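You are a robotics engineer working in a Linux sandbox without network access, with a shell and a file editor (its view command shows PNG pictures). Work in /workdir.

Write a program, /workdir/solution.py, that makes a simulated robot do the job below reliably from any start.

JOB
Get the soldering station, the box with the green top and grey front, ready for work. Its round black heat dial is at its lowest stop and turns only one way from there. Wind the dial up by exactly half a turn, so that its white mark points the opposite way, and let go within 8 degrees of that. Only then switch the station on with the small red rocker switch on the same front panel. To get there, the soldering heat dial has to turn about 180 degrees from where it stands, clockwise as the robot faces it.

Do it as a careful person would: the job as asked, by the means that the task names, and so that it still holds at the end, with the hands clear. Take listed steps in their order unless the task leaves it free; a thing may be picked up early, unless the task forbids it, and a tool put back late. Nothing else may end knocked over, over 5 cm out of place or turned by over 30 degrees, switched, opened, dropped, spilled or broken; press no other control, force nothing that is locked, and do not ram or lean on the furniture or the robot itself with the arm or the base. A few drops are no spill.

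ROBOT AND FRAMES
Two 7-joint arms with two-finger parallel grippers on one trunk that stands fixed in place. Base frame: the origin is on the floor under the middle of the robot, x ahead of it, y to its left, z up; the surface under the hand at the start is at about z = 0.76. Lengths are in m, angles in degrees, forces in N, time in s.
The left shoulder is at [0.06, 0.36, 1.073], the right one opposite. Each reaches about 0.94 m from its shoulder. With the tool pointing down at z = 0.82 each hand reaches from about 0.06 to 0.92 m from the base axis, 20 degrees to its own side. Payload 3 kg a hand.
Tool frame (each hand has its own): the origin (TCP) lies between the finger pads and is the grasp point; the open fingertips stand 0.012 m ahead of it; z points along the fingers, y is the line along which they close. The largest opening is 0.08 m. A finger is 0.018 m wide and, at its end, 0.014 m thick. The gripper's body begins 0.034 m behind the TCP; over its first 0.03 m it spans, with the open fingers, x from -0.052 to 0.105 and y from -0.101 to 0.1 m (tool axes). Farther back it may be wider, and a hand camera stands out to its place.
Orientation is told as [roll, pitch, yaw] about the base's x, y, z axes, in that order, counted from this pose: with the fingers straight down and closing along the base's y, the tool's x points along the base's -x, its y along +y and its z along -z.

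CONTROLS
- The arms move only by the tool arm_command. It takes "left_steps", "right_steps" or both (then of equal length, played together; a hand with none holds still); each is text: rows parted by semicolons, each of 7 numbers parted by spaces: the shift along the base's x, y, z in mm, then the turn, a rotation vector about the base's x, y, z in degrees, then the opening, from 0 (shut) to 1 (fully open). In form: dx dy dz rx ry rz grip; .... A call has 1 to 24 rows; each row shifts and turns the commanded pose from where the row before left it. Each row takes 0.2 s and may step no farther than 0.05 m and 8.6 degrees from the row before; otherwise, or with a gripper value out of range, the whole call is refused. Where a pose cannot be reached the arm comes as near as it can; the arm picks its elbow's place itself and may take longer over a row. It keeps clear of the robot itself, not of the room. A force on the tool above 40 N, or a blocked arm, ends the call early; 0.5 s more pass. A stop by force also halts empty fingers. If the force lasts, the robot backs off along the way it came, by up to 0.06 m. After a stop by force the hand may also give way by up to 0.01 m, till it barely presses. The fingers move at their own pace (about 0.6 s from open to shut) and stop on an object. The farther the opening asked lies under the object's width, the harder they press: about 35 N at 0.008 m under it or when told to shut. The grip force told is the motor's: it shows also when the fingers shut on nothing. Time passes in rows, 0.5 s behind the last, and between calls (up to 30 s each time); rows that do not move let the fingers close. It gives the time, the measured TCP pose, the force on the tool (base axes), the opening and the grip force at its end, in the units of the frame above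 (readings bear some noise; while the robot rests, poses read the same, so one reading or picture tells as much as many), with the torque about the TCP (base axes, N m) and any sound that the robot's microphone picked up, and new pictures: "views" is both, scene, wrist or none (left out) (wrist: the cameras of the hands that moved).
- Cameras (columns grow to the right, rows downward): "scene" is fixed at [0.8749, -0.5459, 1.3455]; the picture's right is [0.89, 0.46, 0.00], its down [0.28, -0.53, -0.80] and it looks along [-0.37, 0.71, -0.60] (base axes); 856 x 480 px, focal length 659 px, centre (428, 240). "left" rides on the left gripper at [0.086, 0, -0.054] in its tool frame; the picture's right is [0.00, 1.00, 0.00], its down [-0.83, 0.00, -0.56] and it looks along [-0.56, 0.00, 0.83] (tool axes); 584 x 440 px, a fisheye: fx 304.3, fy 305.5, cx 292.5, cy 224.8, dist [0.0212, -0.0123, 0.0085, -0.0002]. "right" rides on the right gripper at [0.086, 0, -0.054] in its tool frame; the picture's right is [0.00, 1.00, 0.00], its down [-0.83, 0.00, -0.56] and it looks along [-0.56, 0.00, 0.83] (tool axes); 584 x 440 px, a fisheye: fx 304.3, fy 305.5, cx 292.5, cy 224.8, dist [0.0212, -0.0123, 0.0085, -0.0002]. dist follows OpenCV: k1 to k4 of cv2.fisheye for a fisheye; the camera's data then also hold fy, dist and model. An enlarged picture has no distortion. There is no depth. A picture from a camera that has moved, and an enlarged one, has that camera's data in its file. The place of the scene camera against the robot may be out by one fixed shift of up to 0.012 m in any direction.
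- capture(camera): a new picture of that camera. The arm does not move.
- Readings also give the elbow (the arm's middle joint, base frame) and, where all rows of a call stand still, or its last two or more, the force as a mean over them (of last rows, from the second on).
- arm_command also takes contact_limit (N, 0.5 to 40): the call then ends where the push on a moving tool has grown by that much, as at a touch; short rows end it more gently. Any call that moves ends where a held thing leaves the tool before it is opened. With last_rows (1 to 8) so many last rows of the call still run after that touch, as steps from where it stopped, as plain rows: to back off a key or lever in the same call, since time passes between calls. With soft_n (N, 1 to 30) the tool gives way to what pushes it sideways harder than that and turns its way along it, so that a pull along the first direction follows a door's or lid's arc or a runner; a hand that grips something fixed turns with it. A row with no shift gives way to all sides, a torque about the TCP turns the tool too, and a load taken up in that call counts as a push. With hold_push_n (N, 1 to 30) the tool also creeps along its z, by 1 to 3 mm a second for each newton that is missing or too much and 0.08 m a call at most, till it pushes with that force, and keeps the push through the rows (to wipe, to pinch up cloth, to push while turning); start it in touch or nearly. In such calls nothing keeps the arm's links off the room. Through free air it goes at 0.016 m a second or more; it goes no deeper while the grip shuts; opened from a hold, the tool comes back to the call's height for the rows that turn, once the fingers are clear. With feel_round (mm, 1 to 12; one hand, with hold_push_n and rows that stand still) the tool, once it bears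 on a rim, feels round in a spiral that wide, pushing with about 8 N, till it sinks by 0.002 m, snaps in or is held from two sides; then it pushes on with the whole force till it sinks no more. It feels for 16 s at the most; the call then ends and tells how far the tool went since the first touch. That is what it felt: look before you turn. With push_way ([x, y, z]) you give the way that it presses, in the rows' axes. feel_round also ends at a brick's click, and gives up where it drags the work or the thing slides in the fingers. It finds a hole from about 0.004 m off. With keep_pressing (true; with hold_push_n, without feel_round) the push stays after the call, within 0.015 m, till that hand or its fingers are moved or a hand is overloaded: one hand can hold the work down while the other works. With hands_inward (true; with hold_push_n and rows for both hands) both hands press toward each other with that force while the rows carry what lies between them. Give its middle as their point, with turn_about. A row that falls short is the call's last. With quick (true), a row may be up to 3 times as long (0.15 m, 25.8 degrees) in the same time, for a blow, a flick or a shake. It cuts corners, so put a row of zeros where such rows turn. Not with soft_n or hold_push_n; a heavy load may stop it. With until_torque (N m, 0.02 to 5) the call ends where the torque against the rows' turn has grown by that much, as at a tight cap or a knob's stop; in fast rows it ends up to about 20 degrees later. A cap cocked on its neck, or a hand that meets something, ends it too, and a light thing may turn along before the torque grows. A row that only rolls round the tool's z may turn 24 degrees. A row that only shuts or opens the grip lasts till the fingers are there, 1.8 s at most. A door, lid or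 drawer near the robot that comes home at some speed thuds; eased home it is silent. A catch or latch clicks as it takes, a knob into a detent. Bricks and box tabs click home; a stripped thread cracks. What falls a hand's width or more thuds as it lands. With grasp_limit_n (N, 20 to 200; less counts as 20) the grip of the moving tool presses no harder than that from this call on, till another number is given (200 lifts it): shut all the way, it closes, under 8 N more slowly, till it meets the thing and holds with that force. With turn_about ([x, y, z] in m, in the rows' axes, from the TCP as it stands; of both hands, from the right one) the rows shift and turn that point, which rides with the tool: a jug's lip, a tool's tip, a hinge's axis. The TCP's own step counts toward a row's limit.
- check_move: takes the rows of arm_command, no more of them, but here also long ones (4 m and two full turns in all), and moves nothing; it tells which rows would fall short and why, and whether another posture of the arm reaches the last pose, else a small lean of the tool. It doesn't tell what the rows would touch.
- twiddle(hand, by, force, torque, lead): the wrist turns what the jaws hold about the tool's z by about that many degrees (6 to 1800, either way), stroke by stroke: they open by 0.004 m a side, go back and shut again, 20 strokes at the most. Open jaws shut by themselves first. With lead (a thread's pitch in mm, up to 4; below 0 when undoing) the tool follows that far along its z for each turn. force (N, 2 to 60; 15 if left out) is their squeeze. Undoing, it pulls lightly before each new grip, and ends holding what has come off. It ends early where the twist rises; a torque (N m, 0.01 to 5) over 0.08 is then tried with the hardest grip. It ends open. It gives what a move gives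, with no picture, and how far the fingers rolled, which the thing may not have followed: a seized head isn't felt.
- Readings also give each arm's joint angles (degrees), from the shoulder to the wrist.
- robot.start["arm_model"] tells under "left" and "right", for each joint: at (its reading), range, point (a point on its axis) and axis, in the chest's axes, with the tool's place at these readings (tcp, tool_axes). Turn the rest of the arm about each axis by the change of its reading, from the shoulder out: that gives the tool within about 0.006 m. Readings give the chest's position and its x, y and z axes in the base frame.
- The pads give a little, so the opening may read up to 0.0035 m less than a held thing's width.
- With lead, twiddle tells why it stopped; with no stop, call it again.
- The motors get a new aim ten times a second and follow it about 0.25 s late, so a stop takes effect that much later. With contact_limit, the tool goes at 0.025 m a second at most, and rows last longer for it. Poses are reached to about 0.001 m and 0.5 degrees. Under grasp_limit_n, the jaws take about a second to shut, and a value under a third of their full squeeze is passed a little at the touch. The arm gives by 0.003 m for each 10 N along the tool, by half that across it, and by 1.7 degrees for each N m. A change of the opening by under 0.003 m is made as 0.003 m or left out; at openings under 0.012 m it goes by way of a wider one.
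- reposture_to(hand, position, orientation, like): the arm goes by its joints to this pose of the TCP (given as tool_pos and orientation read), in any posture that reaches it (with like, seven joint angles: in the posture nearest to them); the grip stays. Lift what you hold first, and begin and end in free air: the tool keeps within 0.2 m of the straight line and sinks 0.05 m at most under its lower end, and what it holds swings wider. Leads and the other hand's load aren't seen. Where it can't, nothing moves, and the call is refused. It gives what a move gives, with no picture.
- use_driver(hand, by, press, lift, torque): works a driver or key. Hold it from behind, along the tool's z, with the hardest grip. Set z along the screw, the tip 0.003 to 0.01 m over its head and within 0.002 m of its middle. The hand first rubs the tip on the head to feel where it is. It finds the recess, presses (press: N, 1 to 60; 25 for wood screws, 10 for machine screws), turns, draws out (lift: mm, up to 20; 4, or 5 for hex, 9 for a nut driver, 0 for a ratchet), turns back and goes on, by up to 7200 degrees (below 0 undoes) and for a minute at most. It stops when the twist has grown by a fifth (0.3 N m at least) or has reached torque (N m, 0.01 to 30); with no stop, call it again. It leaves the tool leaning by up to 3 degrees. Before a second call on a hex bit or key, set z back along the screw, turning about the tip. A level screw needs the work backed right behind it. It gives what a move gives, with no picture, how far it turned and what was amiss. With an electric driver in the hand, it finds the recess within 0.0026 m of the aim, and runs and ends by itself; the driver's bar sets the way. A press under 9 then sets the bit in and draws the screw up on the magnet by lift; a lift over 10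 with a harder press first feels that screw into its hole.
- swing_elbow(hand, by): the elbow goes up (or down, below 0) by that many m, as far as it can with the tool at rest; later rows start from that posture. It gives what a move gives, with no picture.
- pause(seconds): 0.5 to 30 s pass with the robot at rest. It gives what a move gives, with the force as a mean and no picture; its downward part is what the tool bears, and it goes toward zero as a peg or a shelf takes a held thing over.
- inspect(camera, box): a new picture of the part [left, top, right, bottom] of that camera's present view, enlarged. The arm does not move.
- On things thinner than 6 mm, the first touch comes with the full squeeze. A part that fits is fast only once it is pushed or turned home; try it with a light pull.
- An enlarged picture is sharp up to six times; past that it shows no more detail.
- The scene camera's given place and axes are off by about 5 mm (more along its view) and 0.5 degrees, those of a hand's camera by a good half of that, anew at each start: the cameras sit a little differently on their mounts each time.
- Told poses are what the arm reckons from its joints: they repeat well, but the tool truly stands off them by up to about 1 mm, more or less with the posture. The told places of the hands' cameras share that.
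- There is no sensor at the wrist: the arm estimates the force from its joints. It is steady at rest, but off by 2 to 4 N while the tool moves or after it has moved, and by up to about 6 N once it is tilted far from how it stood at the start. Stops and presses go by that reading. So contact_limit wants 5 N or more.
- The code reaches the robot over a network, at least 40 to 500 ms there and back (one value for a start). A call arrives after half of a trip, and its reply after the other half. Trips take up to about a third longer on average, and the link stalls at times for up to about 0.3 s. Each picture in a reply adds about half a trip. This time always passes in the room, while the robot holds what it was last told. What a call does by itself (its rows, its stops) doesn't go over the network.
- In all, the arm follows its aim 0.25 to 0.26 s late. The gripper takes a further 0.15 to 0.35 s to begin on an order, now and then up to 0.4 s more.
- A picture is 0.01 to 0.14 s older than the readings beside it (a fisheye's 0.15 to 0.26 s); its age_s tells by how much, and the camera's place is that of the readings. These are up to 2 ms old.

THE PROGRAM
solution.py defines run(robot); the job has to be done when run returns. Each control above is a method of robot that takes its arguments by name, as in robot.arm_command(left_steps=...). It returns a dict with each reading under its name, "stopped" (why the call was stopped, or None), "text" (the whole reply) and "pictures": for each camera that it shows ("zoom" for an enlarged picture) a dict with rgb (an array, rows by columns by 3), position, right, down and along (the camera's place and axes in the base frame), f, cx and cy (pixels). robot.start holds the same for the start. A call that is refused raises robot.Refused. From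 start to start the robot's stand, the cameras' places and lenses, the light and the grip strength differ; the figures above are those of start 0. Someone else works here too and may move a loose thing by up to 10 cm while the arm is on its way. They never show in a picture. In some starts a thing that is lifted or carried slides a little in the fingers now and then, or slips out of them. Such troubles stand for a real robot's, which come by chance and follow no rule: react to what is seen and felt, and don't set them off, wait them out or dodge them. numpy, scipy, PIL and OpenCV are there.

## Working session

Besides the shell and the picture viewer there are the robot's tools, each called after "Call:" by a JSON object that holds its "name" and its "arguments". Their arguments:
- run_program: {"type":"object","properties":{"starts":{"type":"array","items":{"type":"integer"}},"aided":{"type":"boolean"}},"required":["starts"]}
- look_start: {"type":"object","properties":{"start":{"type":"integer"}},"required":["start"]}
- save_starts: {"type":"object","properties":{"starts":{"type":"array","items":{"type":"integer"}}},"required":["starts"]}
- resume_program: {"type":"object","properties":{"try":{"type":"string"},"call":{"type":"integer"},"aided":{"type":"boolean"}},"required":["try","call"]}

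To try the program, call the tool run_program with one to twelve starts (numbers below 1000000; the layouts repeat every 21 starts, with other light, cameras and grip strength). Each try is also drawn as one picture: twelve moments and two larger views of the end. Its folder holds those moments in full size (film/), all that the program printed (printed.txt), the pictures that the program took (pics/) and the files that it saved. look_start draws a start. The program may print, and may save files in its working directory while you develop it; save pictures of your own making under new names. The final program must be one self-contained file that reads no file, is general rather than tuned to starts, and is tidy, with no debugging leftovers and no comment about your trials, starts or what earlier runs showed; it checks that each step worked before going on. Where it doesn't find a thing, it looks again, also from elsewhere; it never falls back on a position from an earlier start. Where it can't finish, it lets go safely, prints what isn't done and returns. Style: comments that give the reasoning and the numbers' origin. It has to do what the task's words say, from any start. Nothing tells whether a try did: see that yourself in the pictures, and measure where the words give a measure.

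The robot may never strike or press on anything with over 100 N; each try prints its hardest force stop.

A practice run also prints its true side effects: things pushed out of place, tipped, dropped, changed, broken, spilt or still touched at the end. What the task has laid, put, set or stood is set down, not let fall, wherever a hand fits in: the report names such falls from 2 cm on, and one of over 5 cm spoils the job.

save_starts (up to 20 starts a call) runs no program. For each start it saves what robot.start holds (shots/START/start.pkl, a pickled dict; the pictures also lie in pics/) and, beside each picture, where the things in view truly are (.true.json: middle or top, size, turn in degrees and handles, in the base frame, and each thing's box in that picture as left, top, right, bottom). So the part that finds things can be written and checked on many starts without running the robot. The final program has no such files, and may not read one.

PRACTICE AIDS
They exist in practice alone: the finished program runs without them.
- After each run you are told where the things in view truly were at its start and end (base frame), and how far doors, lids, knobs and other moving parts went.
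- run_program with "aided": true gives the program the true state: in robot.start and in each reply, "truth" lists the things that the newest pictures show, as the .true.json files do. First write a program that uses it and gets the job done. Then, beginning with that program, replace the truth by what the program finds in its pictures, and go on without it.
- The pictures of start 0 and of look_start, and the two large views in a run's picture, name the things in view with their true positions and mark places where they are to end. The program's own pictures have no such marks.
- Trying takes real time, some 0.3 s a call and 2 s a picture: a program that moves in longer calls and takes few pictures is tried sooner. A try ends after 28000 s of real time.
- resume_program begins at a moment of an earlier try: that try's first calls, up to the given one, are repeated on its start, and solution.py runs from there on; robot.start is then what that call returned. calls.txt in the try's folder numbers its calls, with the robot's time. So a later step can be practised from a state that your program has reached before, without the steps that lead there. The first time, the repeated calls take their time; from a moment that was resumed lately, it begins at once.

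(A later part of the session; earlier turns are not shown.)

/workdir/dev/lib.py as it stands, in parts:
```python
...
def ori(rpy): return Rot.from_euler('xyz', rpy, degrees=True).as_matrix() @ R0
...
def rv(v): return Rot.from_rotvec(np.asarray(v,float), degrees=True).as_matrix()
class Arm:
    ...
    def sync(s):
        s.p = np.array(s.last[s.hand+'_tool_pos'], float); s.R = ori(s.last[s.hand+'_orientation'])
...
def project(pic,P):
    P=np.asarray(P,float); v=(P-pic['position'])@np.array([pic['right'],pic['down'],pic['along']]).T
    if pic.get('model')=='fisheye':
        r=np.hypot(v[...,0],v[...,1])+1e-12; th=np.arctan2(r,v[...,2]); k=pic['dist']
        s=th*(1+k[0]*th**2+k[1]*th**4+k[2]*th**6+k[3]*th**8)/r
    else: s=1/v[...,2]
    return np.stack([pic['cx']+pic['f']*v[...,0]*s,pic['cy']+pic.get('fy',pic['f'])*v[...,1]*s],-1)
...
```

Call:
{"name": "run_program", "arguments": {"starts": [0], "aided": true}}

```text
start 0: the program ran to its end; ended at 40 s after 42 calls; force stops 0; side effects: none; picture: runs/008_start0/film.png
truly, at the start (base frame, m): soldering heat dial middle [0.794, 0.008, 0.793], turned to 0.0 degrees (shut 0.0, open 270.0); soldering station switch middle [0.795, -0.053, 0.786], turned to -24.0 degrees (shut -24.0, open 24.0); white charging case lid middle [0.774, 0.216, 0.863], turned to -0.0 degrees (shut 0.0, open 105.0); cleaning cloth middle [0.669, 0.304, 0.772], its own corners [[0.633, 0.37, 0.763], [0.628, 0.364, 0.769], [0.611, 0.359, 0.772], [0.633, 0.37, 0.78]], 28% lying open; earbud charging case middle [0.797, 0.222, 0.863], turned 104.0 degrees; cell tester middle [0.615, 0.17, 0.786], turned -90.0 degrees; solder reel middle [0.67, -0.28, 0.774], turned -90.0 degrees; spray bottle trigger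 middle [0.833, -0.281, 0.985], turned to -0.0 degrees (shut 0.0, open 20.0); metal spudger middle [0.572, 0.315, 0.762], turned -102.0 degrees; precision screwdriver middle [0.546, 0.319, 0.764], turned 76.0 degrees; cell test button middle [0.58, 0.141, 0.784], slid to -0.0 (shut 0.0, open 0.002); white earbud middle [0.632, 0.386, 0.767], turned 162.0 degrees; cleaning brush middle [0.51, 0.331, 0.767], turned -88.0 degrees; finished repairs tray middle [0.59, -0.41, 0.774], turned -90.0 degrees; spray bottle middle [0.82, -0.315, 0.895], turned -110.0 degrees; silicone ear tip middle [0.626, 0.401, 0.765], turned 162.0 degrees
truly, at the end (base frame, m): soldering heat dial middle [0.793, 0.008, 0.793], turned to 0.0 degrees (shut 0.0, open 270.0); soldering station switch middle [0.795, -0.053, 0.795], turned to 24.0 degrees (shut -24.0, open 24.0); alcohol dispenser middle [0.695, 0.05, 0.799], turned -90.0 degrees; soldering station middle [0.87, -0.02, 0.805], turned -90.0 degrees; length of solder wire middle [0.671, -0.051, 0.76], turned -80.0 degrees; soldering iron middle [0.634, -0.15, 0.794], turned -180.0 degrees; charging circuit board middle [0.61, -0.015, 0.762], turned -82.0 degrees; white charging case lid middle [0.774, 0.216, 0.863], turned to -0.0 degrees (shut 0.0, open 105.0); soldering iron stand middle [0.642, -0.166, 0.781], turned -180.0 degrees; cleaning cloth middle [0.669, 0.304, 0.772], its own corners [[0.633, 0.37, 0.763], [0.628, 0.364, 0.769], [0.611, 0.359, 0.772], [0.633, 0.37, 0.78]], 28% lying open; earbud charging case middle [0.797, 0.222, 0.863], turned 104.0 degrees; cell tester middle [0.615, 0.17, 0.786], turned -90.0 degrees; metal spudger middle [0.572, 0.315, 0.762], turned -102.0 degrees; precision screwdriver middle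 [0.546, 0.319, 0.764], turned 76.0 degrees; cell test button middle [0.58, 0.141, 0.784], slid to -0.0 (shut 0.0, open 0.002); white earbud middle [0.632, 0.386, 0.767], turned 162.0 degrees
truly, parts that move: soldering heat dial turns from 0 (shut) to 270 (open) degrees: 0 at the start, 0 to 0 on the way, 0 at the end; soldering station switch turns from -24 (shut) to 24 (open) degrees: -24 at the start, -24 to 24 on the way, 24 at the end; white charging case lid turns from 0 (shut) to 105 (open) degrees: -0 at the start, -0 to -0 on the way, -0 at the end; spray bottle trigger turns from 0 (shut) to 20 (open) degrees: -0 at the start, -0 to -0 on the way, -0 at the end; cell test button slides from 0 (shut) to 2 (open) mm: -0 at the start, -0 to -0 on the way, -0 at the end
 -1.5, -0.2] T [0.26, -0.25, 0.16] w 0.0065 g 22.2 q [2.5, 61.6, 26.5, 77.7, -58.1, 30.1, -121.2]
t -16 sw -18.0 t 22.5 pos [0.7831, -0.0534, 0.7884] cmd [ 0.7829 -0.0532  0.7895] ori [-2.3, 24.0, 179.9] cmd [ -2.  24. 180.] F [2.6, 0.3, -2.4] T [0.25, -0.18, 0.2] w 0.0066 g 22.5 q [2.4, 61.3, 26.6, 78.0, -58.0, 30.2, -121.2]
chest axes: [[1.0, 0.0, -0.0002], [0.0, 1.0, 0.0], [0.0002, 0.0, 1.0]]
t -8 sw -10.4 t 23.9 pos [0.7824, -0.0534, 0.7903] cmd [ 0.7823 -0.0532  0.7921] ori [-2.3, 23.9, 179.9] cmd [ -2.  24. 180.] F [0.6, -0.2, -2.3] T [0.13, -0.09, 0.3] w 0.0065 g 22.7 q [2.3, 61.0, 26.7, 78.3, -57.9, 30.3, -121.3]
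chest axes: [[1.0, 0.0, -0.0001], [0.0, 1.0, 0.0], [0.0001, 0.0, 1.0]]
t 0 sw 5.8 t 25.4 pos [0.7825, -0.0537, 0.7951] cmd [ 0.7821 -0.0532  0.7948] ori [-2.3, 24.0, 179.9] cmd [ -2.  24. 180.] F [-0.4, -1.1, -2.1] T [0.2, -0.06, 0.14] w 0.0065 g 22.6 q [2.2, 60.4, 26.9, 78.7, -57.8, 30.4, -121.3]
chest axes: [[1.0, 0.0, 0.0], [0.0, 1.0, 0.0], [0.0, 0.0, 1.0]]
t 8 sw 11.9 t 26.8 pos [0.7826, -0.0534, 0.7967] cmd [ 0.7823 -0.0532  0.7974] ori [-2.3, 24.0, 179.9] cmd [ -2.  24. 180.] F [1.2, -0.9, -2.4] T [0.14, 0.06, 0.13] w 0.0065 g 22.3 q [2.1, 60.2, 27.0, 78.8, -57.7, 30.6, -121.4]
chest axes: [[1.0, 0.0, -0.0001], [0.0, 1.0, 0.0], [0.0001, 0.0, 1.0]]
t 16 sw 21.8 t 28.3 pos [0.7833, -0.0536, 0.7997] cmd [ 0.7829 -0.0532  0.8   ] ori [-2.3, 24.0, 179.9] cmd [ -2.  24. 180.] F [3.2, -1.4, -2.5] T [0.33, 0.03, 0.18] w 0.0065 g 22.2 q [2.0, 60.0, 27.2, 78.7, -57.5, 30.8, -121.6]
heard: click
t 24 sw 24.0 t 29.8 pos [0.7836, -0.0535, 0.8004] cmd [ 0.7838 -0.0532  0.8025] ori [-2.3, 23.9, 179.9] cmd [ -2.  24. 180.] F [1.6, -1.7, -5.4] T [0.35, 0.05, 0.21] w 0.0064 g 22.1 q [2.0, 60.0, 27.2, 78.7, -57.3, 31.0, -121.8]
chest axes: [[1.0, 0.0, -0.0001], [0.0, 1.0, 0.0], [0.0001, 0.0, 1.0]]
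open sw 24.0 t 32.1 pos [0.7837, -0.0534, 0.8006] cmd [ 0.7838 -0.0532  0.8025] ori [-2.3, 24.1, 179.9] cmd [ -2.  24. 180.] F [0.7, -2.1, -1.4] T [0.36, 0.01, 0.2] w 0.0244 g 0.0 q [2.0, 60.0, 27.2, 78.7, -57.4, 30.8, -121.7]
hover sw 24.0 t 39.9 pos [0.7503, -0.0391, 0.8762] cmd [ 0.75  -0.039  0.876] ori [-0.1, -29.9, 0.3] cmd [  0. -30.   0.] F [1.7, -1.3, -1.2] T [0.19, 0.06, 0.14] w 0.08 g 0.1 q [26.9, 42.1, -2.9, 94.4, -33.1, 19.0, 54.2]
z sw 24.0 t 39.9 pos [0.7503, -0.0391, 0.8762] cmd [ 0.75  -0.039  0.876] ori [-0.1, -29.9, 0.3] cmd [  0. -30.   0.] F [1.7, -1.3, -1.2] T [0.19, 0.06, 0.14] w 0.08 g 0.1 q [26.9, 42.1, -2.9, 94.4, -33.1, 19.0, 54.2]
```

```bash
cd /workdir; head -9 runs/008_start0/printed.txt | cut -c1-220; cat > /tmp/v.py <<'EOF'
import sys; sys.path.insert(0,'/workdir/dev')
from lib import *
from PIL import Image
P=pickle.load(open('runs/008_start0/e4.pkl','rb'))
W=Image.new('RGB',(584*3,584*2))
for i,k in enumerate([1,2,3,6,8,17]):
    p,pos,o,w=P[k]; im=p['rgb'].copy()
    if k in (2,3):
        im=(255*(im/255.)**0.6).astype(np.uint8)
        for x in (-.009,.009):
            for y in (-w/2-.014,-w/2,w/2,w/2+.014):
                for z in (-0.006,.012):
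                    q=project(p,pos+ori(o)@[x,y,z]); cv2.circle(im,(int(q[0]),int(q[1])),2,(255,0,0),-1)
    im=Image.fromarray(im); im.thumbnail((584,584))
    W.paste(im,((i%3)*584,(i//3)*584))
W.save('/tmp/b.png')
EOF
python3 /tmp/v.py
```

```text
hover sw -24.0 t 3.6 pos [0.7504, -0.0398, 0.8755] cmd [ 0.75  -0.039  0.876] ori [0.0, -29.9, 0.0] cmd [  0. -30.   0.] F [2.1, -1.2, -0.9] T [0.17, 0.08, 0.07] w 0.08 g 0.1 q [26.4, 42.2, -2.4, 94.4, -34.1, 19.1, 55.0]
z sw -24.0 t 3.6 pos [0.7504, -0.0398, 0.8755] cmd [ 0.75  -0.039  0.876] ori [0.0, -29.9, 0.0] cmd [  0. -30.   0.] F [2.1, -1.2, -0.9] T [0.17, 0.08, 0.07] w 0.08 g 0.1 q [26.4, 42.2, -2.4, 94.4, -34.1, 19.1, 55.0]
half sw -24.0 t 6.5 pos [0.7502, -0.0395, 0.8757] cmd [ 0.75  -0.039  0.876] ori [0.1, -30.0, 0.0] cmd [  0. -30.   0.] F [1.3, -1.2, -1.0] T [0.16, 0.01, 0.05] w 0.0239 g 0.1 q [26.5, 42.2, -2.5, 94.4, -34.1, 18.9, 55.1
shut sw -24.0 t 8.8 pos [0.7502, -0.0396, 0.8757] cmd [ 0.75  -0.039  0.876] ori [0.1, -30.0, 0.0] cmd [  0. -30.   0.] F [1.3, -1.3, -1.0] T [0.17, 0.0, 0.06] w 0.0 g 26.8 q [26.5, 42.2, -2.5, 94.4, -34.1, 18.9, 55.1]
flipped sw -24.0 t 13.8 pos [0.7151, -0.0536, 0.9514] cmd [ 0.715 -0.053  0.951] ori [-2.2, 24.1, -179.9] cmd [ -2.  24. 180.] F [-0.8, -1.2, -1.4] T [0.21, -0.24, 0.08] w 0.024 g 0.0 q [-6.1, 35.1, 35.9, 100.6, -49.5, 3
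above sw -24.0 t 15.2 pos [0.7597, -0.055, 0.8424] cmd [ 0.7594 -0.0553  0.8418] ori [-2.3, 24.0, 179.9] cmd [ -2.  24. 180.] F [-0.9, -0.9, -1.7] T [0.06, -0.23, 0.04] w 0.024 g 0.0 q [-0.6, 51.9, 29.2, 87.7, -57.3, 31.
at sw -24.0 t 18.7 pos [0.7835, -0.0533, 0.7868] cmd [ 0.7838 -0.0532  0.787 ] ori [-2.3, 24.0, 179.9] cmd [ -2.  24. 180.] F [-1.0, -1.9, 0.2] T [0.21, -0.14, 0.07] w 0.024 g 0.1 q [2.6, 61.6, 26.5, 77.7, -58.1, 30.1, -
scene sw -24.0 t 18.7 pos [0.7835, -0.0533, 0.7868] cmd [ 0.7838 -0.0532  0.787 ] ori [-2.3, 24.0, 179.9] cmd [ -2.  24. 180.] F [-1.0, -1.9, 0.2] T [0.21, -0.14, 0.07] w 0.024 g 0.1 q [2.6, 61.6, 26.5, 77.7, -58.1, 30.1
pinch sw -23.7 t 21.0 pos [0.7838, -0.0534, 0.7869] cmd [ 0.7838 -0.0532  0.787 ] ori [-2.3, 24.1, 179.9] cmd [ -2.  24. 180.] F [-1.0, -1.5, -0.2] T [0.26, -0.25, 0.16] w 0.0065 g 22.2 q [2.5, 61.6, 26.5, 77.7, -58.1, 3
```

View /tmp/b.png

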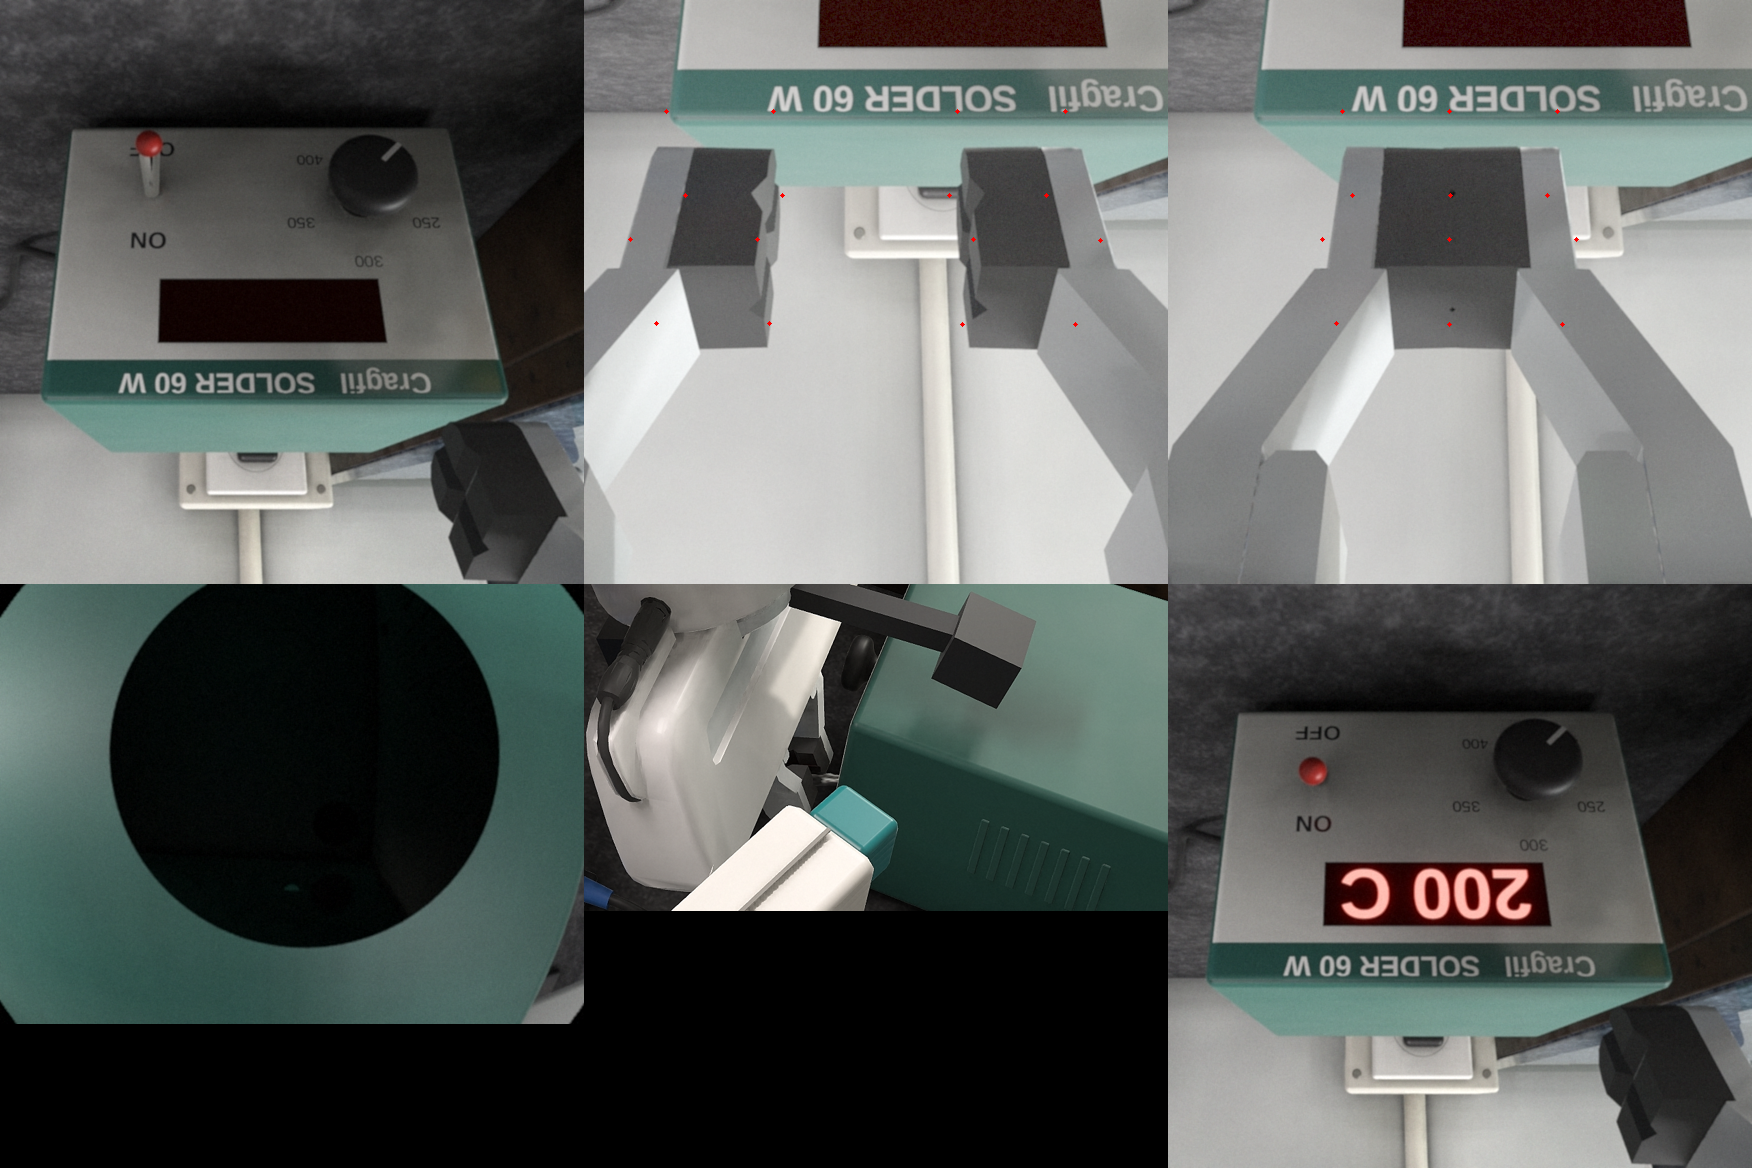

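```bash
cd /workdir && cat > dev/e5.py <<'EOF'
def run(robot):
    a = Arm(robot,'right'); l=Arm(robot,'left'); pics=[]; T={}
    def upd(r):
        for t in r.get('truth') or []:
            if t['name'] in T and np.linalg.norm(np.subtract(t['centre'],T[t['name']]['centre']))>0.004 and t['name'] not in ('soldering station switch','charging circuit board','silicone ear tip'): print('MOVED',t['name'],T[t['name']]['centre'],t['centre'])
            T[t['name']]=t
    def go(*k,**kw):
        r=a.go(*k,**kw); e=np.linalg.norm(a.p-r['right_tool_pos'])
        if e>0.0045: print('SHORT',np.round(a.p,3),r['right_tool_pos'],r['text'].split('\n')[-1]); a.sync()
        return r
    def settle(): a.go(a.p)
    def snap(tag,P=None,half=None,box=None):
        if P is not None:
            cam=dict(robot.start['pictures']['right']); R=ori(a.last['right_orientation'])
            cam.update(position=a.last['right_tool_pos']+R@[.086,0,-.054],right=R@[0,1,0],down=R@[-.8277,0,-.5611],along=R@[-.5611,0,.8277])
            c=project(cam,P); h=half/np.linalg.norm(cam['position']-P)*304
            box=[int(max(0,c[0]-h)),int(max(0,c[1]-h)),int(min(584,c[0]+h)),int(min(440,c[1]+h))]
        r=robot.capture(camera='right') if box is None else robot.inspect(camera='right',box=box)
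        upd(r)
        pics.append(dict(tag=tag,pic=r['pictures']['right' if box is None else 'zoom'],pos=a.last['right_tool_pos'],ori=a.last['right_orientation'],w=a.last['right_gripper_width'],dial=T['soldering heat dial'],switch=T['soldering station switch']))
    upd(robot.start)
    l.go([0.50,0.36,1.05])
    go([0.60,-0.06,1.0],ori([0,-25,0]),grip=0); settle(); snap('lookout'); snap('fingers',box=[232,280,352,400])
    PV=np.array(T['soldering heat dial']['pivot']); D=PV-[0.014,0,0]; M=PV+[0,-0.028,0.012]
    R=ori([0,-30,0]); z=R[:,2]
    go(PV+[-0.12,-0.047,0.125],R); settle(); snap('far',M,0.11); snap('fingers',box=[232,280,352,400])
    go(PV+[-0.06,-0.047,0.08],grip=1); settle(); snap('hover',M,0.085)
    ax=np.array([.005,.012,.012]); C=D+ax**2*-z/np.linalg.norm(ax*z)
    Tp=lambda y,h: C-R@[0,y,0.012+h]
    go(Tp(0.0465,0.012),step=0.02); settle(); snap('knob',D,0.028)
    a.go(Tp(0.0465,-0.006),step=0.002,contact_limit=6); h=-(a.p-Tp(0.0465,0))@z; a.p=Tp(0.0465,h); out='h %.1f'%(h*1000)
    go(Tp(0.0465,h+0.012))
    for i in range(9):
        e=180-T['soldering heat dial']['now']
        if abs(e)<2: break
        s=np.clip(np.radians(e)*0.0118,-0.008,0.008)
        go(Tp(0.0465-s/2,h+0.003)); go(Tp(0.0465-s/2,h-0.0025),step=0.002); go(Tp(0.0465+s/2,h-0.0025),step=0.002); go(Tp(0.0465+s/2,h+0.003),step=0.002)
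        go(Tp(0.0465,h+0.012)); settle(); snap('knob',D,0.028); out+=' | %.1f>%.1f'%(s*1000,T['soldering heat dial']['now'])
    print(out)
    go(PV+[-0.06,-0.047,0.08]); settle(); snap('hover',M,0.085)
    S=np.array(T['soldering station switch']['pivot'])
    def ball(t): t=np.radians(t); return S+0.019*np.array([-np.cos(t),0,np.sin(t)])
    go(S+[-0.09,0,0.16],ori([2,-25,0]),grip=0.3)
    R=a.R; off=R@[-0.002,0,0.005]; z=R[:,2]
    go(a.p,R@rv([0,0,-90]),turn=20); go(a.p,R@rv([0,0,-180]),turn=20)
    go(ball(-24)-off-0.06*z); go(ball(-24)-off,step=0.005,contact_limit=8); q=a.last['right_joint angles']
    go(a.p,grip=0,grasp_limit_n=20); w=a.last['right_gripper_width']
    for t in (-12,0,12,22): go(ball(t)-off,step=0.002)
    print('w',w,q)
    go(a.p,grip=0.3); go(a.p-0.07*z,step=0.015); go(S+[-0.09,0,0.16])
    go(a.p,R@rv([0,0,-90]),turn=20); go(a.p,R,turn=20,grip=1)
    go(PV+[-0.06,-0.047,0.08],ori([0,-30,0])); settle(); snap('on',M,0.085)
    go(PV+[-0.15,-0.047,0.16])
    pickle.dump(pics,open('e5.pkl','wb'))
EOF
cat dev/lib.py dev/e5.py > solution.py
```

```text
(no output)
```

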